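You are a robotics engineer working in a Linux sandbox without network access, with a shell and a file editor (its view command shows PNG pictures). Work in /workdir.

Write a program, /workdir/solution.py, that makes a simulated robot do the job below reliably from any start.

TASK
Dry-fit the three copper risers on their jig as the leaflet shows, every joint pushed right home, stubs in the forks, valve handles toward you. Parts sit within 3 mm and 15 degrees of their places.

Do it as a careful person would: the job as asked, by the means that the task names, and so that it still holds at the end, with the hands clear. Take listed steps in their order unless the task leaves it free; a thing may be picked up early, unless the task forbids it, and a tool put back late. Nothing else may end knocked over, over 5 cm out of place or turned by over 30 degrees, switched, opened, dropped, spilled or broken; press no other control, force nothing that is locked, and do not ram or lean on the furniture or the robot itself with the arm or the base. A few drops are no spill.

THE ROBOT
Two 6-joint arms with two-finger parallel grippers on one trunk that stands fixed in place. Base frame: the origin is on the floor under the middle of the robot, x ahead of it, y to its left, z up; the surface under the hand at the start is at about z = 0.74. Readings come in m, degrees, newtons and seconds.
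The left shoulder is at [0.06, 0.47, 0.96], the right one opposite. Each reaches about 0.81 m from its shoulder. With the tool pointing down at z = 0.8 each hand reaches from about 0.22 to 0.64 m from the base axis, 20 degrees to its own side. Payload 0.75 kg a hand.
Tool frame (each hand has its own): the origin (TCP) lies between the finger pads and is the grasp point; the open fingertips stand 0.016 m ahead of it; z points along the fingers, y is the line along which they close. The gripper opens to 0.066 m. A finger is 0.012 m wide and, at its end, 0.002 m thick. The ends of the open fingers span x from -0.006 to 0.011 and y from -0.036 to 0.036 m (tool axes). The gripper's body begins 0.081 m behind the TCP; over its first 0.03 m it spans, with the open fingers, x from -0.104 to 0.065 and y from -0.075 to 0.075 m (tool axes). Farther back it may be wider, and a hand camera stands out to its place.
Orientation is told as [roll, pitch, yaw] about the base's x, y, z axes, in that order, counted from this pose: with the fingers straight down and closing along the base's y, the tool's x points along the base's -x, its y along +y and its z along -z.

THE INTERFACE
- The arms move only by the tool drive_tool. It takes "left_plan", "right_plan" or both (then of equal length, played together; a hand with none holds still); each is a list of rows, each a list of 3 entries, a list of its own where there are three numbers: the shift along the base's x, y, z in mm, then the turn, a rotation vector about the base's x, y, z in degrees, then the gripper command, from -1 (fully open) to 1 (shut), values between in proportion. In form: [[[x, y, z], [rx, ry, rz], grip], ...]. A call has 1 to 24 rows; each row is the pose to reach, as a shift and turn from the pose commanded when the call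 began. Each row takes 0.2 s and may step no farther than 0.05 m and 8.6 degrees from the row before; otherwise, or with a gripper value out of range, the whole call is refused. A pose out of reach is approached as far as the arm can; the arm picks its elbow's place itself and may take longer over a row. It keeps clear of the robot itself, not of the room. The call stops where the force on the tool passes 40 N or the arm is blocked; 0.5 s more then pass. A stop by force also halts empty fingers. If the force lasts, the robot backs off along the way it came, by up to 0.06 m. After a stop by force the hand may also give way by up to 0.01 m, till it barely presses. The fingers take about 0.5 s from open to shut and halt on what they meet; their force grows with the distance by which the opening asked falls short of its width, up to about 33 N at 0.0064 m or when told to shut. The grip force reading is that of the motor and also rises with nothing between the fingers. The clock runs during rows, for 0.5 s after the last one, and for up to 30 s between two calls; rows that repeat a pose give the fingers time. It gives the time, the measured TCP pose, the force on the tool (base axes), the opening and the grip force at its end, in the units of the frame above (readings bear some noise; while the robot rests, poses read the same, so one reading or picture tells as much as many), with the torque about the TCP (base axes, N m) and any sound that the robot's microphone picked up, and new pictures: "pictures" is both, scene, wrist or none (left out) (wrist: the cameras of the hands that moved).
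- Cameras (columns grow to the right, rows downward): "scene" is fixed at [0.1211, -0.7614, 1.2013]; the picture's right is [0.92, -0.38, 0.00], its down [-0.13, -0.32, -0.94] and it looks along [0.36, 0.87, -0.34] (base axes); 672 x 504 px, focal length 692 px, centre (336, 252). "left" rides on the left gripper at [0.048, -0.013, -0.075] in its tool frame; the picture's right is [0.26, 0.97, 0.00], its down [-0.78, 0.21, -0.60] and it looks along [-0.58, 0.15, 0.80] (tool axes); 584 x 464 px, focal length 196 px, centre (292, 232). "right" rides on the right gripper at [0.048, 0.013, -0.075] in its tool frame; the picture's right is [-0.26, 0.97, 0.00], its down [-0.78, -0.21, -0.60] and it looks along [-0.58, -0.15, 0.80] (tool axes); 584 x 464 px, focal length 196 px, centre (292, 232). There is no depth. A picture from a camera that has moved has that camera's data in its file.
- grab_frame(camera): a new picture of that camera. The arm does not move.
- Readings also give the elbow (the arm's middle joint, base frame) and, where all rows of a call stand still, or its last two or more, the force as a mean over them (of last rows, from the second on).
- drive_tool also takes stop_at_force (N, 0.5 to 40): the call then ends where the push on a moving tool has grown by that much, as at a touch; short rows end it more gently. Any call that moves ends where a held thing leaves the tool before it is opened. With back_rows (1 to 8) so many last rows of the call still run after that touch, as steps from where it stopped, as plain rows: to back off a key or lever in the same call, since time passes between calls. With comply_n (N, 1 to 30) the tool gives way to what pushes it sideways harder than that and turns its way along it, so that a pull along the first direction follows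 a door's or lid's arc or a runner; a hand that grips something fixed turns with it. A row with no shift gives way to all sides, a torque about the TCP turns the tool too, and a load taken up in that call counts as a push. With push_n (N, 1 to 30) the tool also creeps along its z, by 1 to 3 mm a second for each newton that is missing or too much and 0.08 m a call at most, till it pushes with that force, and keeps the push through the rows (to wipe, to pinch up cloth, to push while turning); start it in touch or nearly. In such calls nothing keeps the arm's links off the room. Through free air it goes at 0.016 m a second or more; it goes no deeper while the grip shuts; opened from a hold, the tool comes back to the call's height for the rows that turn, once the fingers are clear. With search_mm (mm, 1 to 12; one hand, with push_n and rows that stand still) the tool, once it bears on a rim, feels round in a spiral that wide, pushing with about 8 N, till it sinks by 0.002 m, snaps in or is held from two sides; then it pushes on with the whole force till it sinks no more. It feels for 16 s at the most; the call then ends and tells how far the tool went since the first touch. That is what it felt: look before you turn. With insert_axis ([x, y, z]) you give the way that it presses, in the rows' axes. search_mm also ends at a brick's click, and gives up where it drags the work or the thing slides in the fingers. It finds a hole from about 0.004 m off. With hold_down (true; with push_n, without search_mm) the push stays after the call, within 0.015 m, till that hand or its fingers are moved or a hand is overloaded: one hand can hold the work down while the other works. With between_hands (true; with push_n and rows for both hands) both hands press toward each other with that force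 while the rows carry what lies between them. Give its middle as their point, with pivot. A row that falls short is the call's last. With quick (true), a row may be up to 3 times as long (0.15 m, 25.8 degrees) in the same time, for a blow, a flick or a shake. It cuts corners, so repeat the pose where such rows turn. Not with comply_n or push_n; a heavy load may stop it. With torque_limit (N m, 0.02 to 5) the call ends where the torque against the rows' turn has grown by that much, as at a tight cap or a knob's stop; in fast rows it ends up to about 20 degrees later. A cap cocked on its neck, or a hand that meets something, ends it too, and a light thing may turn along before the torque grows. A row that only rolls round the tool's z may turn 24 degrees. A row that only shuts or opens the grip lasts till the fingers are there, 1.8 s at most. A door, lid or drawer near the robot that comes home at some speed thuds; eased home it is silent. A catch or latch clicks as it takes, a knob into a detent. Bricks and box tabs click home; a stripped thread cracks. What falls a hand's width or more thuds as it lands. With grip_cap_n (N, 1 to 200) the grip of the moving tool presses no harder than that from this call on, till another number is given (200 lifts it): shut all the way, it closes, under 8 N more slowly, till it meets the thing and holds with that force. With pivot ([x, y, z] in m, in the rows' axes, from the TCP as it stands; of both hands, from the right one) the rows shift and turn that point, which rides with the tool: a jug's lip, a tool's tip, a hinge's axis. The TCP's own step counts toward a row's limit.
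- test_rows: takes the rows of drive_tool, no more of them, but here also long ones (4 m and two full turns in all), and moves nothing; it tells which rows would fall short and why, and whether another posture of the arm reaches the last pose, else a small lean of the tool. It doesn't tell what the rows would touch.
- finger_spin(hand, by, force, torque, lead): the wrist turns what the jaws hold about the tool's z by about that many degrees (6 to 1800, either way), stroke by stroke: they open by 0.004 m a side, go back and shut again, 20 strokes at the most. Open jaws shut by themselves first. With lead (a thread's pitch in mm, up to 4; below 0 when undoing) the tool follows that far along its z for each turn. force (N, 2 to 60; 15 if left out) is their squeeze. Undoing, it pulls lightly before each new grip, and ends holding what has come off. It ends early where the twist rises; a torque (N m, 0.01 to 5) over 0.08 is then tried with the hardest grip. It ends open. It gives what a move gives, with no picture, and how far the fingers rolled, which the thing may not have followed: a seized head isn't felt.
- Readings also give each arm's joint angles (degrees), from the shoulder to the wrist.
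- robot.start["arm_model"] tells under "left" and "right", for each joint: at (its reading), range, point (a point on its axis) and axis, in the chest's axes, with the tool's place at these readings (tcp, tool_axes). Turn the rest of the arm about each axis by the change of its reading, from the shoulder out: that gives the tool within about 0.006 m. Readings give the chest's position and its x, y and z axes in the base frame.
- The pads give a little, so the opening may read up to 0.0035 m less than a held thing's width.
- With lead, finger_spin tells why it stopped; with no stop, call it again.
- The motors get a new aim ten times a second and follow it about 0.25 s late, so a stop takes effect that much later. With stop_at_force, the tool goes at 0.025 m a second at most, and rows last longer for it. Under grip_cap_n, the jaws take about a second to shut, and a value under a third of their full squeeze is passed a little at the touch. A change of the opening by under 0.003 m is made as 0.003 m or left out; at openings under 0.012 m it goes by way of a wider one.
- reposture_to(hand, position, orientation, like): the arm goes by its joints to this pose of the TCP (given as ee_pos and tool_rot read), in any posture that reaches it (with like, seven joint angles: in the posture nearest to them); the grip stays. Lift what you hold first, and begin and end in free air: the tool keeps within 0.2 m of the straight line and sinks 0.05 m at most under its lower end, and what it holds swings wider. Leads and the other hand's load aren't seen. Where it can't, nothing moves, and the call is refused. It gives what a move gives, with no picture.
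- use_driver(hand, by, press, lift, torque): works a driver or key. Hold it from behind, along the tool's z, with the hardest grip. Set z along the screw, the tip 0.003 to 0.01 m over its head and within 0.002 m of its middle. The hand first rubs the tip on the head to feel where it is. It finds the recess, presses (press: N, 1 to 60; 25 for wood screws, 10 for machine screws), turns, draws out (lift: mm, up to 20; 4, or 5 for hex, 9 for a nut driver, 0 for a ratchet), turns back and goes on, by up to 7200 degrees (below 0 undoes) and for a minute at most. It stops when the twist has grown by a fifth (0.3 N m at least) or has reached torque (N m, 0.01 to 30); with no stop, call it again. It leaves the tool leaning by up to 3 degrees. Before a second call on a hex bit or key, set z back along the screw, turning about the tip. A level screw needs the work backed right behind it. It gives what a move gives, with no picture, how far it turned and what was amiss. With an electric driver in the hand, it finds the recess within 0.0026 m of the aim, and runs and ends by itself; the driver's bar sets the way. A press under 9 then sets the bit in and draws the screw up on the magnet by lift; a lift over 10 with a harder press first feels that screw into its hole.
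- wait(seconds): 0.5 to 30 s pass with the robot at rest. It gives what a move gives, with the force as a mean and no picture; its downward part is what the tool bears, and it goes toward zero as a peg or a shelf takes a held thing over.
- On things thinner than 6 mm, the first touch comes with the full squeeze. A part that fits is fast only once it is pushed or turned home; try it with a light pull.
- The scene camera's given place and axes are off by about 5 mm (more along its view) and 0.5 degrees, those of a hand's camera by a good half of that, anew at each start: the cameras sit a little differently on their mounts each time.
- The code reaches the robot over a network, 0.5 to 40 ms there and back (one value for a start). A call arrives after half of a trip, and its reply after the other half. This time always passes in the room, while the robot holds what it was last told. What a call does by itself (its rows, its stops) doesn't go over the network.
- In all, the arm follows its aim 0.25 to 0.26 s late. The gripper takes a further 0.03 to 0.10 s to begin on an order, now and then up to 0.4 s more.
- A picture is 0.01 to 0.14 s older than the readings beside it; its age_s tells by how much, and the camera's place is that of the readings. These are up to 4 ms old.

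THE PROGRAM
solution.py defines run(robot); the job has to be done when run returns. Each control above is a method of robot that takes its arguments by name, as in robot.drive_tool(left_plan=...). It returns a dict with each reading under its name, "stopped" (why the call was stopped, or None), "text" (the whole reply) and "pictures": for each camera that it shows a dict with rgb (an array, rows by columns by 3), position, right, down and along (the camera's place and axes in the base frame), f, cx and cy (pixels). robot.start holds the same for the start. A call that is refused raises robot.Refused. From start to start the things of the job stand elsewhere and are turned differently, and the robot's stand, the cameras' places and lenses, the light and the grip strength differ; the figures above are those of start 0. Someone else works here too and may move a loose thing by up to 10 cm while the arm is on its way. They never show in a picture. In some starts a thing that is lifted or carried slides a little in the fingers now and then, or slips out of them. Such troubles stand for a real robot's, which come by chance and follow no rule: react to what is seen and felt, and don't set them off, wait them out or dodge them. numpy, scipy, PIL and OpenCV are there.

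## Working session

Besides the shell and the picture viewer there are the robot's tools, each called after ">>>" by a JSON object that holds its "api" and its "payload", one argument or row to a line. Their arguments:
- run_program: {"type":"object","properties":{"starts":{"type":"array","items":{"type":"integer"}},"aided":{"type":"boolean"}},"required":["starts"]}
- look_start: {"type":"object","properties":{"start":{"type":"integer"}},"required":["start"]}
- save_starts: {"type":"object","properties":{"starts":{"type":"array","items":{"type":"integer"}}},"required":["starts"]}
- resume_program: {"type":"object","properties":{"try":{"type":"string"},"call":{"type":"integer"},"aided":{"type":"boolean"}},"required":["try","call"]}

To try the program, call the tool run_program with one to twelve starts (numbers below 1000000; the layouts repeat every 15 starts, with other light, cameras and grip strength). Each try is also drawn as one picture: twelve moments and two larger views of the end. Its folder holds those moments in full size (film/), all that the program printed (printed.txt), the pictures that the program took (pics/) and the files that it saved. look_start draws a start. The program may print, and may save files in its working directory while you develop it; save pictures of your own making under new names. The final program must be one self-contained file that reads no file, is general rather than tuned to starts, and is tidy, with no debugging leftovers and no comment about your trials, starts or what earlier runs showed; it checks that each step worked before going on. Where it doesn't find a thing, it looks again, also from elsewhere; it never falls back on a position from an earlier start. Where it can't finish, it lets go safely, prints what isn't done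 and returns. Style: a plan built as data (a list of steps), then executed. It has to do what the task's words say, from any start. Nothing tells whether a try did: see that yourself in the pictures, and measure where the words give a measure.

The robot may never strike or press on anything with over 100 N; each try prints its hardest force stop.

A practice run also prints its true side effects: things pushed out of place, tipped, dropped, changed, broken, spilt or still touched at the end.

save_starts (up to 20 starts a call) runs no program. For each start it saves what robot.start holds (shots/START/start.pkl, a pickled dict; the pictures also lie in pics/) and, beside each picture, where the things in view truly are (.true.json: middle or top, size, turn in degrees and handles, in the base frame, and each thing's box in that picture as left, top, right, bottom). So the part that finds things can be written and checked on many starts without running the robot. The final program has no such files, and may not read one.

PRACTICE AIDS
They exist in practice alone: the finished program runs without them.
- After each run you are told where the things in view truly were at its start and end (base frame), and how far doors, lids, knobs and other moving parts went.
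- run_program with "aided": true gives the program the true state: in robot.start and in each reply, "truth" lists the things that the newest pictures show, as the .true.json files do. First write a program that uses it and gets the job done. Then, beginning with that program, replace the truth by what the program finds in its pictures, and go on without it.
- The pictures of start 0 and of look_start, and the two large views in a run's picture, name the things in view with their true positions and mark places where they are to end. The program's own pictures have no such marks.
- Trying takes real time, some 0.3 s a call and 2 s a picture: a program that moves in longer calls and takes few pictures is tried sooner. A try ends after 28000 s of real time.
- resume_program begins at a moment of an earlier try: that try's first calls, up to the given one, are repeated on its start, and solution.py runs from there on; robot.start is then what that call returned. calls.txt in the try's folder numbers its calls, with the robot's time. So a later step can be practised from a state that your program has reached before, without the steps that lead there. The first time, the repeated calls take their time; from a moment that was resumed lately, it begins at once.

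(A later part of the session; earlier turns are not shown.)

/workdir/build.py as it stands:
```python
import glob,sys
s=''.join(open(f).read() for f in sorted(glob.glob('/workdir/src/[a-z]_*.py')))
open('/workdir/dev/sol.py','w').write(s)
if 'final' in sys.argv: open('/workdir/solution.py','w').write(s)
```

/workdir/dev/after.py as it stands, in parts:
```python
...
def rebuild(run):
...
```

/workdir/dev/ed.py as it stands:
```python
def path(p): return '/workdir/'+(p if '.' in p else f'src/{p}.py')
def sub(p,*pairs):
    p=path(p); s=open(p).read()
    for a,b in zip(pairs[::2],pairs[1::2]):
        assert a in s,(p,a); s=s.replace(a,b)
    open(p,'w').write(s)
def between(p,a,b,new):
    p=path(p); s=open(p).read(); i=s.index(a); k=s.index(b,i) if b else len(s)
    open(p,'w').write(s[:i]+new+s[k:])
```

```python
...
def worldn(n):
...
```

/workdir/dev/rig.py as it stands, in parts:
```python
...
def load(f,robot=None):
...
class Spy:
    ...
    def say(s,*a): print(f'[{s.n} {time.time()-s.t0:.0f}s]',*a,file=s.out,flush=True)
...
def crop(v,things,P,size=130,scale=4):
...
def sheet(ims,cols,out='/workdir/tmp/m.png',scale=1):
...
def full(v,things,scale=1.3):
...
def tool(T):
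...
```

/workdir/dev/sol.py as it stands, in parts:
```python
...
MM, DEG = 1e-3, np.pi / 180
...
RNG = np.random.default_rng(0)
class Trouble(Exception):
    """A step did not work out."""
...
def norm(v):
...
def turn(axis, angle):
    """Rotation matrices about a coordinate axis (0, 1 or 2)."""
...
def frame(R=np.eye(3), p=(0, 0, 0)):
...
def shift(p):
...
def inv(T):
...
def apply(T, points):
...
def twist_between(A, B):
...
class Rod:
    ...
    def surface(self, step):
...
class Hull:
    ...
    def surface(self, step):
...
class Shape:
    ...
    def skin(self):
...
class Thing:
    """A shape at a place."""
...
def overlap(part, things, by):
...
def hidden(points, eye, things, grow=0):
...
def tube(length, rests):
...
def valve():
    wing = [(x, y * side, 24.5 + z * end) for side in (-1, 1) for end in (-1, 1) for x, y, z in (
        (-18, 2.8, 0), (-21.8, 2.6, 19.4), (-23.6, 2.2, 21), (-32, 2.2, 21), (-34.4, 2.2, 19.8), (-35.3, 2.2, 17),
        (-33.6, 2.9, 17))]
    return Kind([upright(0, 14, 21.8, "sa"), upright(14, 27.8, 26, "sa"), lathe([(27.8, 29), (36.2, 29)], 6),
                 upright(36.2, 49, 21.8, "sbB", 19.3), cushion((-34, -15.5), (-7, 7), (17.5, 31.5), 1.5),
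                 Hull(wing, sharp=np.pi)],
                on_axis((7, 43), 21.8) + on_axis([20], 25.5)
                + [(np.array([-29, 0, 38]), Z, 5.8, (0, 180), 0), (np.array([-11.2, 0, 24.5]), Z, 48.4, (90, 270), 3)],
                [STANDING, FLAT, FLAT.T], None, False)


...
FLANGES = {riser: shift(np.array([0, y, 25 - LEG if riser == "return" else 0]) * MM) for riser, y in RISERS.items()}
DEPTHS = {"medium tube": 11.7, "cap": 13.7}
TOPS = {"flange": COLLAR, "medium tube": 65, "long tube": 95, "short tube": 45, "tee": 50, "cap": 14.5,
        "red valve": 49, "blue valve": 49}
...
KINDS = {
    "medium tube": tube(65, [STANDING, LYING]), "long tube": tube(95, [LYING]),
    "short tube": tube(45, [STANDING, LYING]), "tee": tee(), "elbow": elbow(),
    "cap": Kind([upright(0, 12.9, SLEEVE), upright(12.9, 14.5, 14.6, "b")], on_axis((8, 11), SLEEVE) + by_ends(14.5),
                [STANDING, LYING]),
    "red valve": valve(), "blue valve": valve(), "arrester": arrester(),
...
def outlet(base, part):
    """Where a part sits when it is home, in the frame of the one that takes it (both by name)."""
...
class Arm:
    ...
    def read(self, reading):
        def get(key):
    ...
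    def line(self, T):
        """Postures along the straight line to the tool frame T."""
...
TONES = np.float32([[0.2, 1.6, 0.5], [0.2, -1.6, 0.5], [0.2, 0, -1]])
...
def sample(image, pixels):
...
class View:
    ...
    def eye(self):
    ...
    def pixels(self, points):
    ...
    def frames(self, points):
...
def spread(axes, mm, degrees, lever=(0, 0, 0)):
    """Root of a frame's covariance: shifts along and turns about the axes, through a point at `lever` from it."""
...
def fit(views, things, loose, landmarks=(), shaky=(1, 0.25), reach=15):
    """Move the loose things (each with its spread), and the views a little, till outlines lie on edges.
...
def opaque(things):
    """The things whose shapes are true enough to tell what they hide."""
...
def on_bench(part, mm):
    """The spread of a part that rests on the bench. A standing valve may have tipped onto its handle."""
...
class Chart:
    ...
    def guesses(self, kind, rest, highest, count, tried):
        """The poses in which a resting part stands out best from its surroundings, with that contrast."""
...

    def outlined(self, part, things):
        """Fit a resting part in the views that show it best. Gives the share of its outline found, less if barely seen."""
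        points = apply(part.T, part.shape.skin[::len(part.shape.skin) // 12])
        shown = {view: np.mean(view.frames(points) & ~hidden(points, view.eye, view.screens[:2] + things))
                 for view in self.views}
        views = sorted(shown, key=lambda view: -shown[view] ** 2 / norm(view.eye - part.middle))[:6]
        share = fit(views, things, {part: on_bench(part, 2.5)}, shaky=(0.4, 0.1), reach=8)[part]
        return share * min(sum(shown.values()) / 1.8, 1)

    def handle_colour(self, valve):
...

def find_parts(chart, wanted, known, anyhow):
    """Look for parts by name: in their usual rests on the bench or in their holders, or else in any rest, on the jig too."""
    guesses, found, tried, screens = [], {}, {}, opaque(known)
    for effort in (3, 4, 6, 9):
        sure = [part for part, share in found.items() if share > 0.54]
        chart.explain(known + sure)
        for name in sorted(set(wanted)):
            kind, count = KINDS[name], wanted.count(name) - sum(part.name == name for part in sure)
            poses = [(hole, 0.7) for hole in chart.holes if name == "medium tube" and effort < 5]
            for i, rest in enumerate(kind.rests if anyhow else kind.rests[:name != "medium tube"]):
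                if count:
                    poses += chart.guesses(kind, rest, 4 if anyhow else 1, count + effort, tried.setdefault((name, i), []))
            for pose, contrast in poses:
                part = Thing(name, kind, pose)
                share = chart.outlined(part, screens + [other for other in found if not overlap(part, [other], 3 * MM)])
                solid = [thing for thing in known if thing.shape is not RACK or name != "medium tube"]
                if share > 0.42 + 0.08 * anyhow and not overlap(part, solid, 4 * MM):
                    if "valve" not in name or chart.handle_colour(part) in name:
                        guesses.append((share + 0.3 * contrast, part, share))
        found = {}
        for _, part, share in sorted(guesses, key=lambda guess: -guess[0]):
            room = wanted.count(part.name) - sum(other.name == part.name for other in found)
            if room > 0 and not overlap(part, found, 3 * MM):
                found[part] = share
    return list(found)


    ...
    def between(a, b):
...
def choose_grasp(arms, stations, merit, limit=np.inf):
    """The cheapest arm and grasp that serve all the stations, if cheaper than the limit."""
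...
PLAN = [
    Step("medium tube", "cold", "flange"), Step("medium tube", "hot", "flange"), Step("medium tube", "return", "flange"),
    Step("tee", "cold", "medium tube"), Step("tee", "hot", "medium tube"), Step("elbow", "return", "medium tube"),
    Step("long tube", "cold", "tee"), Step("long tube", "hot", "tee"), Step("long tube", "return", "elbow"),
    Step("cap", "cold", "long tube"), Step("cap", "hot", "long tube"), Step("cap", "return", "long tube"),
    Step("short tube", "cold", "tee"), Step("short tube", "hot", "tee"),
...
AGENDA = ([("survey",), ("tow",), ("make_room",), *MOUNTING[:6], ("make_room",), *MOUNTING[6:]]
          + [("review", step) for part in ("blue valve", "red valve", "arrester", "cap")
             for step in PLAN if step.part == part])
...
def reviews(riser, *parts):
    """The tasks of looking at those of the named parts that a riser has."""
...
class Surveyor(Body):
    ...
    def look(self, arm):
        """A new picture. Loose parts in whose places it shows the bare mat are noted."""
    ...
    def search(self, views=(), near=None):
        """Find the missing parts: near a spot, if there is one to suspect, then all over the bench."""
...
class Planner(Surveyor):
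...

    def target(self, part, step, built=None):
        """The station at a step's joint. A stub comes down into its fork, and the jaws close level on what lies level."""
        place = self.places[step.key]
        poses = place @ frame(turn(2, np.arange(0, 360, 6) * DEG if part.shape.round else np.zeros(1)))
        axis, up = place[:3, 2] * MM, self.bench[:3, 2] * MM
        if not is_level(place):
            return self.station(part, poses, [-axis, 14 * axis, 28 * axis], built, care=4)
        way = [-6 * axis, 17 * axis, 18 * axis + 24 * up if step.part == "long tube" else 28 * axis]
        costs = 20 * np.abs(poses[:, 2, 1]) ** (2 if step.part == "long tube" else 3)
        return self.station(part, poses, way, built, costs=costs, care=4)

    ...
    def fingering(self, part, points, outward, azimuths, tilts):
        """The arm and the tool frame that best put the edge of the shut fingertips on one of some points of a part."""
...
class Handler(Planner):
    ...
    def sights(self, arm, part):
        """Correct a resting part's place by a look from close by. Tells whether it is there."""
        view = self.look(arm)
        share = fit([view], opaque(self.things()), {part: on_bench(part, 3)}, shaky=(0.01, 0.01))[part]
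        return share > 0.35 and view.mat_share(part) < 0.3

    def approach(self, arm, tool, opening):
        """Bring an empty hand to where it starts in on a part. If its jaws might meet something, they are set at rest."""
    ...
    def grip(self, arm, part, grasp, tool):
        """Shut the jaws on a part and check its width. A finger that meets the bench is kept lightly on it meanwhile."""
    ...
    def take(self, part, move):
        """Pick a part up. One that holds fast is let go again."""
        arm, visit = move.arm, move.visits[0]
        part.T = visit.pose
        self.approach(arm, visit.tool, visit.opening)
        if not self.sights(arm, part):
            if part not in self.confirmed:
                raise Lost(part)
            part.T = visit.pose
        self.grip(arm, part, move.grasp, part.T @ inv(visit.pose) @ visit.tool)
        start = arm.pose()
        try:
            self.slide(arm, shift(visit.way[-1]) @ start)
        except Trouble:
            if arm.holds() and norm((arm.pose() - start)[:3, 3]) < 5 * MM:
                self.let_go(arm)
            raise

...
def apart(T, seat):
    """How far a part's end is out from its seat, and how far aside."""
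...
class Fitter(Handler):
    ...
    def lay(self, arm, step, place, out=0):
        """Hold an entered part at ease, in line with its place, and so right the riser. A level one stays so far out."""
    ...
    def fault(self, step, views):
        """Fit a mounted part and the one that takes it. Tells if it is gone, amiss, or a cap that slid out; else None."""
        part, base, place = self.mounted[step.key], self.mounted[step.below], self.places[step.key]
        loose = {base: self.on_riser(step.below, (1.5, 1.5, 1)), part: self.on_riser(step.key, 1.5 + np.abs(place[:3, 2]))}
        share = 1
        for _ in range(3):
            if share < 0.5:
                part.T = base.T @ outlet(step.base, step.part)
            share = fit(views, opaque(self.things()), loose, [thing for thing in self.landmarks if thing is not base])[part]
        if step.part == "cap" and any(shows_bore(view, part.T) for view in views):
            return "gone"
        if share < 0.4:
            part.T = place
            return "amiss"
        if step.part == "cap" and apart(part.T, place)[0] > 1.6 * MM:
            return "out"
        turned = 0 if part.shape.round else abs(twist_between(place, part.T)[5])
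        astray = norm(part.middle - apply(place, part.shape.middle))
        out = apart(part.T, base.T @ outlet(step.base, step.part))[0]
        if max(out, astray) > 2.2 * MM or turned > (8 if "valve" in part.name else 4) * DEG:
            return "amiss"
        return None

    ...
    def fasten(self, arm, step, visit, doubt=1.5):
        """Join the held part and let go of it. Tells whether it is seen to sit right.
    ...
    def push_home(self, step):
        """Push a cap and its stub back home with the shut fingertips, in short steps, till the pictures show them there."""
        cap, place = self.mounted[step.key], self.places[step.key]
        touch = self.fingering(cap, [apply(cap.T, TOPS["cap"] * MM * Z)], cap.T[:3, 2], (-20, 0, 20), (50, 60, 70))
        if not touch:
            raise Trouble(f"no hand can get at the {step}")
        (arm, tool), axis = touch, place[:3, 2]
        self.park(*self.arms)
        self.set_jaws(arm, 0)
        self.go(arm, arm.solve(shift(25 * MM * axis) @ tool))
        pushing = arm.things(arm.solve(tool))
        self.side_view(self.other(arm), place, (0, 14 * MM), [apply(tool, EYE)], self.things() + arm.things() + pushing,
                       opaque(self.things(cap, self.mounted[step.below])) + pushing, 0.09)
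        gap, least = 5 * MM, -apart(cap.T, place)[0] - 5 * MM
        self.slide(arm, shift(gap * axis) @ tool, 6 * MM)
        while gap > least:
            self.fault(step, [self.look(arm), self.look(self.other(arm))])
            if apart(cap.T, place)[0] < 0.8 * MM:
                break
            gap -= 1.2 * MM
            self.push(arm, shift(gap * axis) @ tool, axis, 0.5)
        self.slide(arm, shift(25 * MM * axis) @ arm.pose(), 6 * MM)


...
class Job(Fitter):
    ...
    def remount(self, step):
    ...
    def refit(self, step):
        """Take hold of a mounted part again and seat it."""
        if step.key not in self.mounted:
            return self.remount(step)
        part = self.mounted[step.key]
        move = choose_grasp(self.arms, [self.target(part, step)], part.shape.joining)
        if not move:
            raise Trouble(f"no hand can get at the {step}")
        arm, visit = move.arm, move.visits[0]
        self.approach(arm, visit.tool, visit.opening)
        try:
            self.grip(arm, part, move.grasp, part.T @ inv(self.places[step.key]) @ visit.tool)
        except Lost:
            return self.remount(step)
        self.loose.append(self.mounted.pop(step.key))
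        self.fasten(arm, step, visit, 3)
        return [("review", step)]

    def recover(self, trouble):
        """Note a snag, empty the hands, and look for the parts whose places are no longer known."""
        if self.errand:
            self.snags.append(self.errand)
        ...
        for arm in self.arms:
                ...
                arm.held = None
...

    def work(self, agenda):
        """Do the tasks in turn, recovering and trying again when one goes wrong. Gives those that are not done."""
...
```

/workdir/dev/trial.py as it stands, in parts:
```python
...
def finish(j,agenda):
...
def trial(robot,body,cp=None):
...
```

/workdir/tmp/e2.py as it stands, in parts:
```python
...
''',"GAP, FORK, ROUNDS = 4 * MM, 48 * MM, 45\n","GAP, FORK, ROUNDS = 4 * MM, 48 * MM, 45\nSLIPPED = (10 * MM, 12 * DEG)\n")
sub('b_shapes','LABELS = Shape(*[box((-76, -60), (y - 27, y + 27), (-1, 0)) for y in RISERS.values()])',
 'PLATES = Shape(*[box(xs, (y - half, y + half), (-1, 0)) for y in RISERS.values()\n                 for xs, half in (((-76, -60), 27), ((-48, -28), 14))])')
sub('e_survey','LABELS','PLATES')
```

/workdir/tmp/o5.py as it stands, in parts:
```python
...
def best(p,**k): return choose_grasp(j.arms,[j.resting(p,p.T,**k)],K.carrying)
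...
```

View /workdir/tmp/m.png

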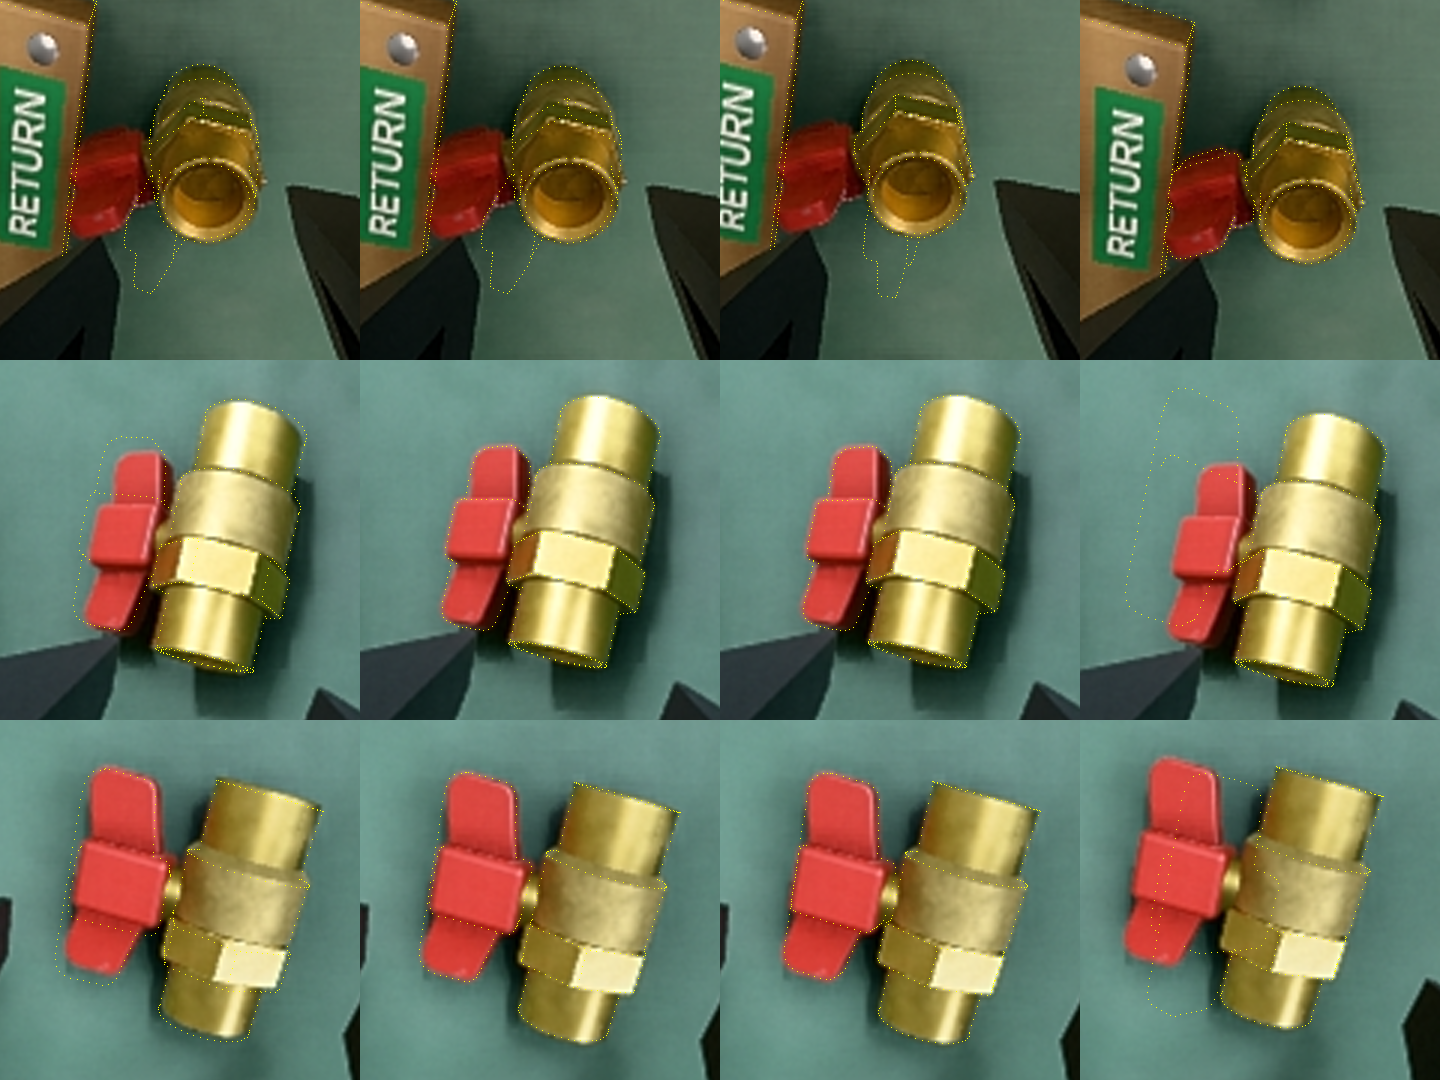

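```bash
cd /workdir; python3 - <<'EOF'
import sys; sys.path.insert(0,'dev')
from ed import *
open('src/d_vision.py','a').write('''

def handle_colours(views, valve):
    """How much of a valve's handle shows as blue and as red in the pictures."""
    points = apply(valve.T, valve.shape.solids[-1].surface(4 * MM))
    colours = np.vstack([sample(view.colours, view.pixels(points))[view.frames(points)] for view in views])
    _, redness, warmth = (np.log(colours) @ TONES).T
    return {name: shown.sum() / (len(shown) + 1)
            for name, shown in (("blue valve", warmth < -0.35), ("red valve", redness > 0.9))}


def find_handle(views, things, part):
    """Turn a valve about its axis to where it best matches the pictures: its body alone matches in any turn."""
    start, tries = part.T, []
    for angle in np.arange(-60, 61, 20) * DEG if "valve" in part.name else ():
        part.T = start @ frame(turn(2, angle))
        share = fit(views, things, {part: spread(np.eye(3), 2, (2, 2, 6))}, shaky=(0.01, 0.01))[part]
        spin = twist_between(start, part.T)[3:] @ start[:3, 2]
        tries.append((share + 0.3 * handle_colours(views, part)[part.name] - 0.08 * abs(spin), spin))
    part.T = start @ frame(turn(2, max(tries, default=(0, 0))[1]))
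''')
between('e_survey','''    def outlined(self, part, things):''','''def find_parts(''','''    def showing(self, part, things):
        """The views that show a part best, and how many whole views of it there are in all."""
        points = apply(part.T, part.shape.skin[::len(part.shape.skin) // 12])
        shown = {view: np.mean(view.frames(points) & ~hidden(points, view.eye, view.screens[:2] + things))
                 for view in self.views}
        return sorted(shown, key=lambda view: -shown[view] ** 2 / norm(view.eye - part.middle))[:6], sum(shown.values())

    def outlined(self, part, things):
        """Fit a resting part in the views that show it best. Gives the share of its outline found, less if barely seen."""
        views, count = self.showing(part, things)
        share = fit(views, things, {part: on_bench(part, 2.5)}, shaky=(0.4, 0.1), reach=8)[part]
        return share * min(count / 1.8, 1)

    def fits_name(self, part):
        """Whether a valve's handle has the colour that it should."""
        return "valve" not in part.name or max((seen := handle_colours(self.views, part)), key=seen.get) == part.name


''')
sub('e_survey','''                if share > 0.42 + 0.08 * anyhow and not overlap(part, solid, 4 * MM):
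                    if "valve" not in name or chart.handle_colour(part) in name:
                        guesses.append((share + 0.3 * contrast, part, share))
''','''                if share > 0.42 + 0.08 * anyhow and not overlap(part, solid, 4 * MM) and chart.fits_name(part):
                    guesses.append((share + 0.3 * contrast, part, share))
''','''    return list(found)''','''    for part in found:
        find_handle(chart.showing(part, screens)[0], screens, part)
    return list(found)''')
sub('h_work','''        view = self.look(arm)
        share = fit([view], opaque(self.things()), {part: on_bench(part, 3)}''','''        view = self.look(arm)
        find_handle([view], opaque(self.things()), part)
        share = fit([view], opaque(self.things()), {part: on_bench(part, 3)}''',
'''            part.T = visit.pose
        self.grip(''','''            part.T = visit.pose
        if norm(twist_between(visit.pose, part.T)[3:]) > 14 * DEG:
            raise Trouble(f"a {part.name} is turned otherwise than the map had it")
        self.grip(''',
'''        share = 1
        for _ in range(3):''','''        share = 1
        find_handle(views, opaque(self.things()), part)
        for _ in range(3):''')
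between('h_work','''        part = self.mounted[step.key]
        move = choose_grasp(self.arms, [self.target(part, step)]''','''    def recover(self''','''        part, place = self.mounted[step.key], self.places[step.key]
        spins = [0] if part.shape.round else [twist_between(place, part.T)[5], 0]
        move = choose_grasp(self.arms, [self.target(part, step, spin=spin) for spin in spins], part.shape.joining)
        if not move:
            raise Trouble(f"no hand can get at the {step}")
        arm, now, then = move.arm, move.visits[0], move.visits[-1]
        self.approach(arm, now.tool, now.opening)
        try:
            self.grip(arm, part, move.grasp, part.T @ inv(place @ frame(turn(2, spins[0]))) @ now.tool)
        except Lost:
            return self.remount(step)
        with suppress(Trouble):
            if abs(spins[0]) > 8 * DEG:
                self.lay(arm, step, place)
        self.loose.append(self.mounted.pop(step.key))
        self.fasten(arm, step, then, 3)
        return [("review", step)]

''')
sub('h_work','"""Take hold of a mounted part again and seat it."""','"""Take hold of a mounted part again, turn it to face the right way, and seat it."""')
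sub('g_job','def target(self, part, step, built=None):','def target(self, part, step, built=None, spin=0):','if part.shape.round else np.zeros(1)))\n        axis, up','if part.shape.round else [spin]))\n        axis, up')
sub('b_shapes','(np.array([-29, 0, 38]), Z, 5.8, (0, 180), 0)','(np.array([-29, 0, 38]), Z, 5.8, (0, 180), 4)')
EOF
python3 build.py; awk 'length>125' dev/sol.py
cat > tmp/vturn.py <<'EOF'
import sys,glob; sys.path.insert(0,'/workdir/dev')
from rig import *
fs=[f for f in sorted(glob.glob('/workdir/runs/0[45]*/fits/*_sights.pkl')+glob.glob('/workdir/runs/0[45]*/fits/*_fault.pkl')) if f[14:17]>='048'][int(sys.argv[1])::2]
for f in fs:
    V,things,loose,a,k,seen=load(f); p=list(loose)[-1]
    if 'valve' not in p.name: continue
    for v in V: v.rgb=cv2.imdecode(v.rgb,1)
    t=time.time(); T0=p.T; s0=fit(V,things,loose,*a,**k)[p]; d=(twist_between(T0,p.T)[3:]@T0[:3,2])/DEG; r=[]
    for off in (0,RNG.uniform(-45,45)):
        p.T=T0@frame(turn(2,off*DEG)); find_handle(V,things,p); r.append((twist_between(T0,p.T)[3:]@T0[:3,2])/DEG)
    print(f[14:25],f[-16:-4],p.name[:4],f'{s0:.2f}/{d:.0f} | {r[0]:.0f} {r[1]:.0f} (from {off:.0f}) col {handle_colours(V,p)[p.name]:.2f}',f'{time.time()-t:.1f}s','<<<' if max(abs(x-d) for x in r)>4 else '',flush=True)
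EOF
export OMP_NUM_THREADS=1; (timeout 400 python3 tmp/vturn.py 0 > tmp/vt0.txt 2>&1 &); timeout 400 python3 tmp/vturn.py 1 > tmp/vt1.txt 2>&1; sleep 5; cat tmp/vt0.txt tmp/vt1.txt | wc -l; cat tmp/vt0.txt tmp/vt1.txt | grep "<<<"; head -5 tmp/vt0.txt;  cat tmp/vt0.txt tmp/vt1.txt | grep -o "col [0-9.]*" | sort | head -8 | tr '\n' ' '
```

```text
65
048_start63 /0070_sights red  0.53/-2 | -44 -44 (from -41) col 0.85 1.0s <<<
048_start63 /0733_sights red  0.55/0 | 10 10 (from -33) col 0.67 0.9s <<<
049_start63 /0774_sights red  0.54/0 | 15 14 (from -43) col 0.75 0.8s <<<
048_start69 /1327_sights red  0.61/-2 | -2 2 (from -10) col 0.73 0.9s <<<
048_start63 /0070_sights red  0.53/-2 | -44 -44 (from -41) col 0.85 1.0s <<<
048_start63 /0620_sights blue 0.76/2 | 2 2 (from 12) col 0.02 0.9s 
048_start63 s/0661_fault blue 0.73/0 | 0 0 (from -20) col 0.74 2.2s 
048_start63 /0733_sights red  0.55/0 | 10 10 (from -33) col 0.67 0.9s <<<
048_start64 /1001_sights blue 0.81/0 | 0 0 (from 16) col 0.92 0.6s 
col 0.02 col 0.04 col 0.07 col 0.08 col 0.27 col 0.41 col 0.56 col 0.57 
```

```bash
cd /workdir; cat > tmp/top.py <<'EOF'
"fit valves and arresters in the last review pictures of unaided runs"
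import sys,re; sys.path.insert(0,'/workdir/dev')
from after import *
ims=[]
for run in sys.argv[1:]:
    j,view,I,G=rebuild(run)
    for s in PLAN: j.mounted[s.key]=Thing(s.part,KINDS[s.part],j.places[s.key])
    L=[(float(m[1]),m[2]) for l in open(f'/workdir/runs/{run}/printed.txt') if (m:=re.match(r' *(\d+) s: (.*)',l))]+[(1e9,'')]
    out=[]
    for s in PLAN[14:]:
        ks=[k for k,(t,w) in enumerate(L) if w==f'review {s}']
        if not ks: out.append(f'{s.key} never reviewed'); continue
        k=ks[-1]; idx=[i for i,(n,t) in enumerate(G) if L[k][0]+1<t<=L[k+1][0]+1][:4][-2:] if L[k+1][0]<1e9 else [len(G)-2,len(G)-1]
        V=[view(i,.035) for i in idx]; r=j.fault(s,V); p=j.mounted[s.key]; P=j.places[s.key]; b=j.mounted[s.below]
        d=(p.middle-apply(P,p.shape.middle))/MM; w=twist_between(P,p.T)[3:]/DEG
        out.append(f'{s.riser[0]}-{s.part[:4]} {r or ""} {d.round(1)} {w.round().astype(int)} out{apart(p.T,b.T@outlet(s.base,s.part))[0]/MM:.1f}')
        if s.riser=='cold' or s.part=='arrester': ims+=[crop(v,opaque(j.things()),p.middle,125,2) for v in V]
    print(run,*out,sep=' | ',flush=True)
sheet(ims,6,f'/workdir/tmp/top{sys.argv[1][-1]}.png')
EOF
export OMP_NUM_THREADS=1; python3 tmp/top.py 053_start100 053_start101 053_start102 > tmp/t0.txt 2>&1 & python3 tmp/top.py 053_start103 053_start104 053_start105; wait; cat tmp/t0.txt
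cat > tmp/nud.py <<'EOF'
import sys; sys.path.insert(0,'/workdir/dev')
from ghost import *
for n in (0,1,2,3,5,9,13,14):
    j=worldn(n); j.loose=[]
    for s in PLAN: j.mounted[s.key]=Thing(s.part,KINDS[s.part],j.places[s.key])
    out=[]
    for r in ('cold','hot','return'):
        cap=j.mounted[r,'cap']; cap.T=cap.T@shift(2*MM*Z)
        for az,ti in (((-20,0,20),(50,60,70)),(np.arange(-40,41,10),np.arange(30,81,10))):
            t=j.fingering(cap,[apply(cap.T,TOPS['cap']*MM*Z)],cap.T[:3,2],az,ti); out.append(f'{r[0]}:{t and t[0].name[0]+" "+tool(t[1])}')
    print(n,j.jig.T[:2,3],*out,sep=' | ')
EOF
python3 tmp/nud.py
```

```text
053_start103 | c-blue  [-0.4  0.5  0.1] [ 0 -1 -3] out0.3 | h-red   [-1.1 -1.2 -0.7] [ 0 -2  0] out-0.1 | c-arre  [-0.7  0.7 -0.2] [ 0 -1 -2] out0.5 | h-arre  [ 0.5 -0.3  0.9] [-1 -1  1] out1.4
053_start104 | c-blue  [-0.4  0.3 -0.1] [ 0 -2  2] out0.3 | h-red   [ 0.5 -0.5  0.7] [ 0 -1 -4] out1.5 | c-arre  [-0.6 -0.2  0.9] [ 0 -1  1] out0.7 | h-arre  [0.2 0.4 1.3] [ 0 -1 -5] out1.0
053_start105 | c-blue  [ 0.   0.4 -0.6] [0 0 0] out-0.2 | h-red   [ 0.1 -1.  -0.5] [ 0 -1  0] out0.2 | c-arre  [-0.2 -0.3  0.2] [0 0 0] out0.9 | h-arre  [-0.4 -0.9  0.4] [-1  0  0] out0.9
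053_start100 | c-blue  [-0.3  1.2 -0.7] [ 0 -1 -1] out-0.6 | h-red   [-0.6  0.5 -0.8] [ 0 -1 -1] out-0.6 | c-arre  [-1.   0.7  0.7] [ 0 -1  0] out1.2 | h-arre  [-0.6 -0.9  0.2] [-1 -1  0] out1.2
053_start101 | c-blue  [ 0.1 -0.2 -0.1] [ 0 -1  2] out0.1 | h-red   [-0.3  0.9 -0.1] [ 0 -1 -4] out0.1 | c-arre  [0.6 0.4 0.1] [ 0 -1  0] out1.3 | h-arre  [-1.2 -0.2  0.3] [ 0 -1  0] out0.6
053_start102 | c-blue  [-0.4  1.8 -0.7] [-1 -2 -2] out-0.4 | h-red  amiss [ 2.1  5.2 -0. ] [  0  -1 -26] out-0.3 | c-arre  [-0.4  0.7  0.9] [ 0 -1  0] out1.1 | h-arre  [-0.9  0.9  0.4] [-1 -1  0] out0.4
0 | [0.55 0.  ] | c:r az0/t70/r0 | c:r az0/t70/r0 | h:l az0/t70/r0 | h:l az0/t70/r0 | r:r az0/t70/r0 | r:r az0/t70/r0
1 | [0.54 0.1 ] | c:l az0/t70/r0 | c:l az0/t70/r0 | h:l az0/t70/r0 | h:l az0/t70/r0 | r:l az0/t70/r0 | r:l az0/t70/r0
2 | [0.6  0.09] | c:l az0/t70/r0 | c:l az0/t80/r0 | h:l az0/t70/r0 | h:l az0/t80/r180 | r:l az0/t70/r0 | r:l az0/t80/r0
3 | [ 0.54 -0.05] | c:r az0/t70/r0 | c:r az0/t70/r0 | h:l az0/t70/r0 | h:l az0/t70/r0 | r:r az0/t70/r0 | r:r az0/t70/r0
5 | [0.65 0.06] | c:l az0/t70/r0 | c:l az0/t80/r0 | h:l az0/t70/r0 | h:l az0/t80/r0 | r:r az0/t70/r0 | r:r az0/t80/r0
9 | [ 0.64 -0.06] | c:r az0/t70/r0 | c:r az0/t80/r0 | h:l az0/t70/r0 | h:l az0/t80/r0 | r:r az0/t70/r0 | r:r az0/t80/r0
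13 | [ 0.59 -0.  ] | c:r az0/t70/r0 | c:r az0/t80/r0 | h:l az0/t70/r0 | h:l az0/t80/r0 | r:r az0/t70/r0 | r:r az0/t80/r0
14 | [0.59 0.  ] | c:l az0/t70/r0 | c:l az0/t80/r0 | h:l az0/t70/r0 | h:l az0/t80/r0 | r:r az0/t70/r0 | r:r az0/t80/r0
```

```bash
cd /workdir; cat > tmp/nud2.py <<'EOF'
import sys; sys.path.insert(0,'/workdir/dev')
from after import *
j,view,I,G=rebuild('053_start103')
for s in PLAN: j.mounted[s.key]=Thing(s.part,KINDS[s.part],j.places[s.key])
s=PLAN[10]; idx=[i for i,(n,t) in enumerate(G) if 2673<t<=2717]; ims=[]
for pair in (idx[:2],idx[2:4]):
  for rep in range(3):
    V=[view(i,.035) for i in pair]; r=j.fault(s,V); cap=j.mounted[s.key]; tube=j.mounted[s.below]
    t=j.fingering(cap,[apply(cap.T,TOPS['cap']*MM*Z)],cap.T[:3,2],(-20,0,20),(50,60,70))
    print(r,f'cap out {apart(cap.T,j.places[s.key])[0]/MM:.1f} tube out {apart(tube.T,j.places[s.below])[0]/MM:.1f}',t and tool(t[1]))
EOF
OMP_NUM_THREADS=1 python3 tmp/nud2.py
```

```text
out cap out 1.7 tube out 2.5 None
out cap out 1.6 tube out 2.5 None
out cap out 1.6 tube out 2.5 None
out cap out 2.4 tube out 3.5 None
out cap out 2.4 tube out 3.4 None
out cap out 2.4 tube out 3.5 None
```

```bash
cd /workdir; cat > tmp/rel.py <<'EOF'
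import glob,re,collections,numpy as np
C=collections.defaultdict(list)
for f in sorted(glob.glob('runs/0[45]*/exp.txt')):
    if int(f[5:8])<44: continue
    for l in open(f):
        m=re.search(r'fault (\w+) [\d. ]+ (\w+) ?\[([^|]*)\|([^]]*)\] (\w+) ?\[([^|]*)\|([^]]*)\] rel ([-\d.]+)',l)
        if m: C[m[5]].append([float(m[8])]+[float(x) for x in m[6].split()]+[m[1]!='None'])
for k,v in C.items():
    v=np.array(v); print(k,len(v),'faults',int(v[:,4].sum()),'rel',np.percentile(v[:,0],(5,25,50,75,95)).round(1),'xyz med',np.median(v[:,1:4],0).round(1),'sd',(1.48*np.median(np.abs(v[:,1:4]-np.median(v[:,1:4],0)),0)).round(1))
EOF
python3 tmp/rel.py; grep -h "fault amiss.* arre\[" runs/0[45]*/exp.txt | cut -c1-260 | sed 's/medi(.*shor/shor/' | tail -14; grep -n "SOCKET" src/b_shapes.py | head -2
```

```text
medi 73 faults 2 rel [-0.8 -0.4 -0.2  0.   0.3] xyz med [0.2 0.1 0.1] sd [0.3 0.3 0.4]
tee 53 faults 6 rel [-0.9 -0.4 -0.2  0.   0.3] xyz med [ 0.7  0.  -0.4] sd [0.3 0.3 0.3]
elbo 24 faults 1 rel [-1.2 -0.5 -0.2  0.2  0.4] xyz med [0.  0.2 0.2] sd [0.4 0.7 0.4]
long 67 faults 4 rel [-0.6  0.   0.3  0.6  1. ] xyz med [ 0.8  0.  -0.4] sd [0.6 0.4 0.4]
cap 177 faults 62 rel [-1.3 -0.8 -0.4  0.2  1.1] xyz med [ 0.   0.4 -0.7] sd [1.5 0.9 0.6]
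shor 42 faults 7 rel [-0.3  0.   0.2  0.4  0.8] xyz med [ 0.8 -0.2 -0.4] sd [0.9 0.6 0.4]
blue 34 faults 0 rel [-0.5 -0.   0.6  0.8  1.1] xyz med [ 0.   0.3 -0.2] sd [0.4 0.7 0.4]
red 36 faults 2 rel [-0.6  0.1  0.5  0.7  1.1] xyz med [ 0.1  0.1 -0.2] sd [0.4 0.6 0.5]
arre 87 faults 13 rel [0.5 0.8 1.  1.2 1.7] xyz med [-0.6  0.3  0.7] sd [0.6 0.7 0.4]
[910 2253s]   fault amiss 0.61 0.43 blue[0.2 -0.0 -0.6|0 -1 0] arre[0.0 0.0 0.0|0 0 0] rel 0.5 shor(645,50,879 t0 y-137) arre(644,49,966 t1 y176)
[835 2231s]   fault amiss 0.74 0.60 blue[-0.6 1.3 -0.8|-0 -2 -1] arre[-2.6 1.2 0.1|-1 -0 -0] rel 0.6 shor(595,0,879 t1 y4)
[843 2249s]   fault amiss 0.69 0.57 blue[-0.6 1.6 -0.5|-0 -1 -1] arre[-1.5 2.3 0.3|-0 -1 -1] rel 0.6 shor(595,0,879 t1 y4)
[852 2271s]   fault amiss 0.71 0.53 blue[-0.7 1.7 -1.4|-1 -2 -1] arre[-1.5 1.9 0.4|-1 -4 -1] rel 1.4 shor(595,0,879 t1 y4)
[887 2376s]   fault amiss 0.72 0.56 blue[-1.0 1.1 -0.4|-1 -1 1] arre[-1.9 1.8 1.0|-1 -1 1] rel 1.1 shor(595,1,879 t1 y6)
[897 2399s]   fault amiss 0.67 0.49 blue[-0.3 0.9 -0.9|-0 -2 2] arre[-1.7 1.4 -0.2|-0 -1 2] rel 0.5 shor(595,1,879 t1 y6)
[1002 2779s]   fault amiss 0.62 0.51 blue[-0.8 1.5 -2.1|0 -1 0] arre[-1.8 1.5 -0.7|1 -0 0] rel 1.2 shor(544,0,879 t0 y-81)
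[1005 2675s]   fault amiss 0.74 0.47 red [2.0 0.1 0.1|0 0 -1] arre[2.1 -0.2 1.4|0 0 -1] rel 1.3 shor(596,180,879 t1 y4) red (585,180,914 t0 y-91)
[1013 2699s]   fault amiss 0.66 0.56 red [2.2 0.4 -0.6|-0 -1 -1] arre[1.9 0.6 1.1|1 -1 0] rel 1.5 shor(596,180,879 t1 y4) red (585,180,914 t0 y-91)
[805 2236s]   fault amiss 0.69 0.57 red [-0.4 -0.2 -1.1|0 -2 -1] arre[-2.5 -0.6 0.5|0 -3 0] rel 1.2 shor(545,30,879 t1 y42) red (533,30,914 t2 y-91) arre(542,30,9
[813 2259s]   fault amiss 0.68 0.52 red [-0.6 -0.3 -0.9|-0 -2 -1] arre[-2.6 -0.6 0.9|1 -2 0] rel 1.5 shor(545,30,879 t1 y42) red (533,30,914 t2 y-91) arre(542,30,
[821 2291s]   fault amiss 0.72 0.58 blue[0.1 1.1 -0.2|-0 -1 -2] arre[-0.9 1.4 1.7|-0 -1 0] rel 1.7 shor(595,-100,879 t1 y-2)
[829 2315s]   fault amiss 0.64 0.57 blue[-0.4 1.1 -0.6|-0 -1 -1] arre[-1.4 1.2 1.5|-0 -1 -0] rel 1.8 shor(595,-100,879 t1 y-2)
[870 2439s]   fault amiss 0.70 0.53 red [-0.1 0.2 0.5|-0 -1 -1] arre[-0.9 -0.0 2.3|0 -1 -0] rel 1.7 shor(595,-20,879 t0 y156) red (583,-20,914 t1 y-90) arre(5
231:SOCKET, PIPE, BORE, SLEEVE = 12.7, 15.9, 14.0, 17.3
314:    return Kind([upright(0, SOCKET, SLEEVE, "saA", 16), upright(SOCKET, 50 - SOCKET, 16.2, "s"),
```

```bash
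cd /workdir; python3 - <<'EOF'
import sys; sys.path.insert(0,'dev')
from ed import *
sub('b_shapes','DEPTHS = {"medium tube": 11.7, "cap": 13.7}','DEPTHS = {"medium tube": 11.7, "cap": 13.7, "arrester": 11.9}')
sub('h_work','''        cap, place = self.mounted[step.key], self.places[step.key]
        touch =''','''        cap, place = self.mounted[step.key], self.places[step.key]
        self.mounted[step.below].T = self.places[step.below]
        touch =''')
EOF
python3 build.py
cat > tmp/carry.py <<'EOF'
import pickle,glob,re,numpy as np,cv2
P=[]
for d in sorted(glob.glob('runs/050_*')+glob.glob('runs/048_*')):
    L=pickle.load(open(d+'/log.pkl','rb')); m=re.search(r'survey jig \[ *([-\d.]+) +([-\d.]+)',open(d+'/exp.txt').read())
    j=np.array([float(m[1]),float(m[2]),740]); last=None
    for n,k,r in L:
        if n!='drive_tool': continue
        for s in ('left','right'):
            pl=k.get(s+'_plan')
            if pl and last and pl[0][2]>.99 and last[s+'_width']>.004 and last[s+'_grasp_force']>10:
                p=np.array(last[s+'_ee_pos'])*1e3+np.array([x[0] for x in pl])-j; v=np.linalg.norm(np.diff(p,axis=0,prepend=p[:1]),axis=1)
                P.append(np.c_[p,v])
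        last=r
P=np.vstack(P); M=P[P[:,3]>4]; print(len(P),len(M))
for e in (-312,-290,-270,-250,-230): print(e,(M[:,0]<e).mean().round(3))
print('height',np.percentile(M[:,2],(10,25,50,75,90,97)).round(),'speed/row',np.percentile(M[:,3],(25,50,75,90)).round())
im=np.full((420,1400,3),255,np.uint8)
for x,y,z,v in M:
    cv2.circle(im,(int(400-y),int(120-x*.8)),1,(0,0,0),-1); cv2.circle(im,(int(1250+x),int(400-z)),1,(0,0,0),-1)
cv2.line(im,(0,int(120+312*.8)),(800,int(120+312*.8)),(0,0,255)); cv2.line(im,(1250-312,400),(1400,400),(0,0,255)); cv2.imwrite('tmp/m.png',im)
EOF
python3 tmp/carry.py
```

```text
32393 9857
-312 0.005
-290 0.012
-270 0.042
-250 0.105
-230 0.156
height [ 57.  82. 114. 156. 200. 239.] speed/row [ 5.  8. 14. 24.]
```

View /workdir/tmp/m.png

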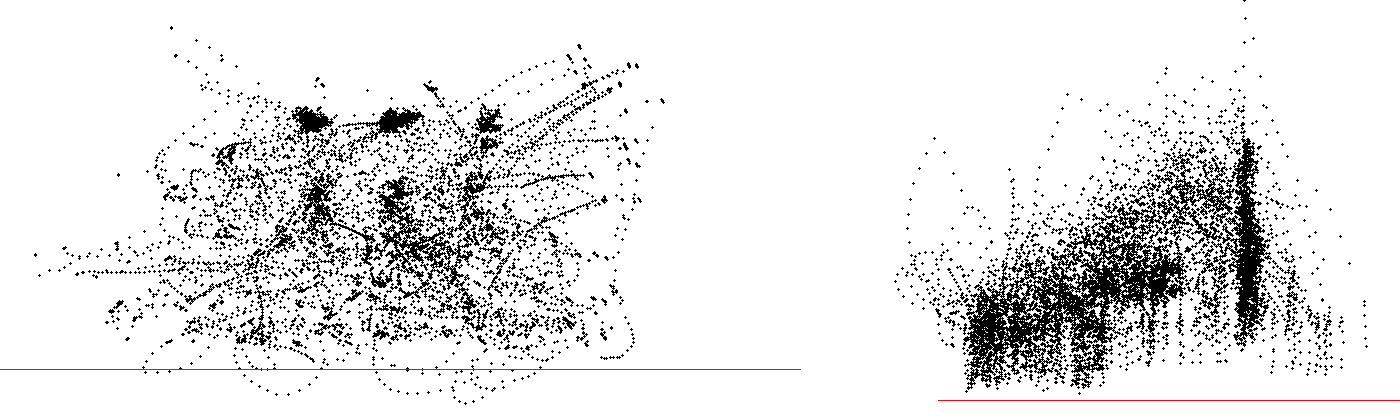

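```bash
cd /workdir; cp solution.py tmp/final_053.py; cat > solution.py <<'EOF'
import sys,os; sys.path.insert(0,'/workdir/dev')
from trial import *
def body(j):
    n=int(os.getcwd().split('start')[1]); riser,valve,off,top=('hot','red valve',-26,True) if n==102 else ('hot','red valve',33,False)
    S={s.key:s for s in PLAN}; j.work(AGENDA[:1])
    j.robot.say([(p.name,round(np.degrees(np.arctan2(p.T[1,0],p.T[0,0]))-90)) for p in j.loose if 'red' in p.name],[t['yaw'] for t in j.robot.seen if 'red-' in t['name']])
    j.work([('mount',S[riser,k]) for k in ('medium tube','tee','short tube')])
    right=j.places[riser,valve]; j.places[riser,valve]=right@frame(turn(2,off*DEG))
    j.work([('mount',S[riser,valve])]+[('mount',S[riser,'arrester'])]*top)
    j.places[riser,valve]=right
    finish(j,reviews(riser,valve)+reviews(riser,'arrester')*top)
def run(robot): trial(robot,body)
EOF
```

```text
(no output)
```

>>> {"api": "run_program", "payload": {
  "starts": [102,63],
  "aided": true
}}

```text
start 102: the program ran to its end; ended at 955 s after 428 calls; force stops 0; side effects: none; picture: runs/055_start102/film.png
truly, at the start (base frame, m): medium cut tube middle [0.458, 0.172, 0.778], turned 90.0 degrees; medium cut tube middle [0.506, 0.218, 0.778], turned 90.0 degrees; medium cut tube middle [0.554, 0.172, 0.778], turned 90.0 degrees; bright copper tee middle [0.378, 0.224, 0.749], turned -164.0 degrees; bright copper tee middle [0.354, -0.192, 0.749], turned -168.0 degrees; bright copper elbow middle [0.407, -0.05, 0.749], turned 123.0 degrees; long cut tube middle [0.675, -0.234, 0.748], turned 149.0 degrees; bright end cap middle [0.41, 0.038, 0.747], turned -39.0 degrees; long cut tube middle [0.561, -0.193, 0.754], turned 18.0 degrees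; bright end cap middle [0.428, -0.109, 0.747], turned 63.0 degrees; long cut tube middle [0.492, -0.205, 0.754], turned 9.0 degrees; bright end cap middle [0.308, 0.202, 0.747], turned 177.0 degrees; short cut tube middle [0.391, 0.15, 0.762], turned -27.0 degrees; short cut tube middle [0.481, -0.104, 0.762], turned 14.0 degrees; red-handled ball valve middle [0.471, -0.055, 0.765], turned 112.0 degrees; water hammer arrester middle [0.65, 0.049, 0.78], turned -32.0 degrees
truly, at the end (base frame, m): medium cut tube middle [0.458, 0.172, 0.778], turned 90.0 degrees; medium cut tube middle [0.506, 0.218, 0.778], turned 90.0 degrees; medium cut tube middle [0.595, 0.08, 0.8], turned -8.0 degrees; bright copper tee middle [0.586, 0.079, 0.845], turned -82.0 degrees; bright copper tee middle [0.354, -0.192, 0.749], turned -168.0 degrees; bright copper elbow middle [0.407, -0.05, 0.749], turned 123.0 degrees; long cut tube middle [0.675, -0.234, 0.748], turned 149.0 degrees; bright end cap middle [0.41, 0.038, 0.747], turned -39.0 degrees; long cut tube middle [0.561, -0.193, 0.754], turned 18.0 degrees; bright end cap middle [0.428, -0.109, 0.747], turned 63.0 degrees; long cut tube middle [0.492, -0.205, 0.754], turned 9.0 degrees; bright end cap middle [0.308, 0.202, 0.747], turned 177.0 degrees; short cut tube middle [0.593, 0.08, 0.88], turned 59.0 degrees; short cut tube middle [0.481, -0.104, 0.762], turned 14.0 degrees; red-handled ball valve middle [0.58, 0.079, 0.913], turned -90.0 degrees; water hammer arrester middle [0.65, 0.049, 0.78], turned -32.0 degrees
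   0 s: survey
 167 s: mount medium tube of the hot riser
 229 s: mount tee of the hot riser
 285 s: mount short tube of the hot riser
 348 s: mount red valve of the hot riser
 438 s: mount arrester of the hot riser
 494 s: review red valve of the hot riser
 546 s: refit red valve of the hot riser
 602 s: review red valve of the hot riser
 627 s: review arrester of the hot riser
 681 s: refit arrester of the hot riser
 720 s: review arrester of the hot riser
 765 s: refit arrester of the hot riser
 807 s: review arrester of the hot riser
 857 s: refit arrester of the hot riser
 899 s: review arrester of the hot riser
undone 1 ['refit arrester of the hot riser']

start 63: the program ran to its end; ended at 1091 s after 467 calls; force stops 0; side effects: none; picture: runs/055_start63/film.png
truly, at the start (base frame, m): medium cut tube middle [0.408, 0.122, 0.778], turned 90.0 degrees; medium cut tube middle [0.456, 0.168, 0.778], turned 90.0 degrees; medium cut tube middle [0.504, 0.122, 0.778], turned 90.0 degrees; bright copper tee middle [0.328, 0.077, 0.749], turned 174.0 degrees; bright copper tee middle [0.371, -0.265, 0.749], turned -176.0 degrees; bright copper elbow middle [0.407, -0.018, 0.749], turned 154.0 degrees; long cut tube middle [0.614, -0.269, 0.748], turned -14.0 degrees; bright end cap middle [0.275, 0.129, 0.747], turned 118.0 degrees; long cut tube middle [0.514, -0.245, 0.754], turned 35.0 degrees; bright end cap middle [0.266, -0.101, 0.747], turned -153.0 degrees; long cut tube middle [0.442, -0.24, 0.754], turned 0.0 degrees; bright end cap middle [0.305, -0.036, 0.747], turned 60.0 degrees; short cut tube middle [0.275, 0.228, 0.762], turned 177.0 degrees; short cut tube middle [0.309, -0.119, 0.762], turned 50.0 degrees; red-handled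 ball valve middle [0.443, -0.145, 0.765], turned 122.0 degrees; water hammer arrester middle [0.624, 0.128, 0.78], turned 161.0 degrees
truly, at the end (base frame, m): medium cut tube middle [0.408, 0.122, 0.778], turned 90.0 degrees; medium cut tube middle [0.456, 0.168, 0.778], turned 90.0 degrees; medium cut tube middle [0.544, 0.03, 0.801], turned 121.0 degrees; bright copper tee middle [0.535, 0.032, 0.845], turned -98.0 degrees; bright copper tee middle [0.371, -0.265, 0.749], turned -176.0 degrees; bright copper elbow middle [0.407, -0.018, 0.749], turned 154.0 degrees; long cut tube middle [0.614, -0.269, 0.748], turned -14.0 degrees; bright end cap middle [0.275, 0.129, 0.747], turned 118.0 degrees; long cut tube middle [0.514, -0.245, 0.754], turned 35.0 degrees; bright end cap middle [0.266, -0.101, 0.747], turned -153.0 degrees; long cut tube middle [0.442, -0.24, 0.754], turned 0.0 degrees; bright end cap middle [0.305, -0.036, 0.747], turned 60.0 degrees; short cut tube middle [0.275, 0.228, 0.762], turned 177.0 degrees; short cut tube middle [0.541, 0.031, 0.88], turned 106.0 degrees; red-handled ball valve middle [0.528, 0.031, 0.913], turned -90.0 degrees; water hammer arrester middle [0.624, 0.128, 0.78], turned 161.0 degrees
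   0 s: survey
 161 s: mount medium tube of the hot riser
 243 s: mount tee of the hot riser
 299 s: mount short tube of the hot riser
 366 s: mount red valve of the hot riser
 460 s: review red valve of the hot riser
 508 s: refit red valve of the hot riser
 540 s: review red valve of the hot riser
 588 s: refit red valve of the hot riser
 623 s: review red valve of the hot riser
 673 s: refit red valve of the hot riser
 704 s: review red valve of the hot riser
 752 s: review red valve of the hot riser
 804 s: refit red valve of the hot riser
 858 s: review red valve of the hot riser
 908 s: refit red valve of the hot riser
 951 s: review red valve of the hot riser
 996 s: refit red valve of the hot riser
1037 s: review red valve of the hot riser
undone 1 ['refit red valve of the hot riser']
```

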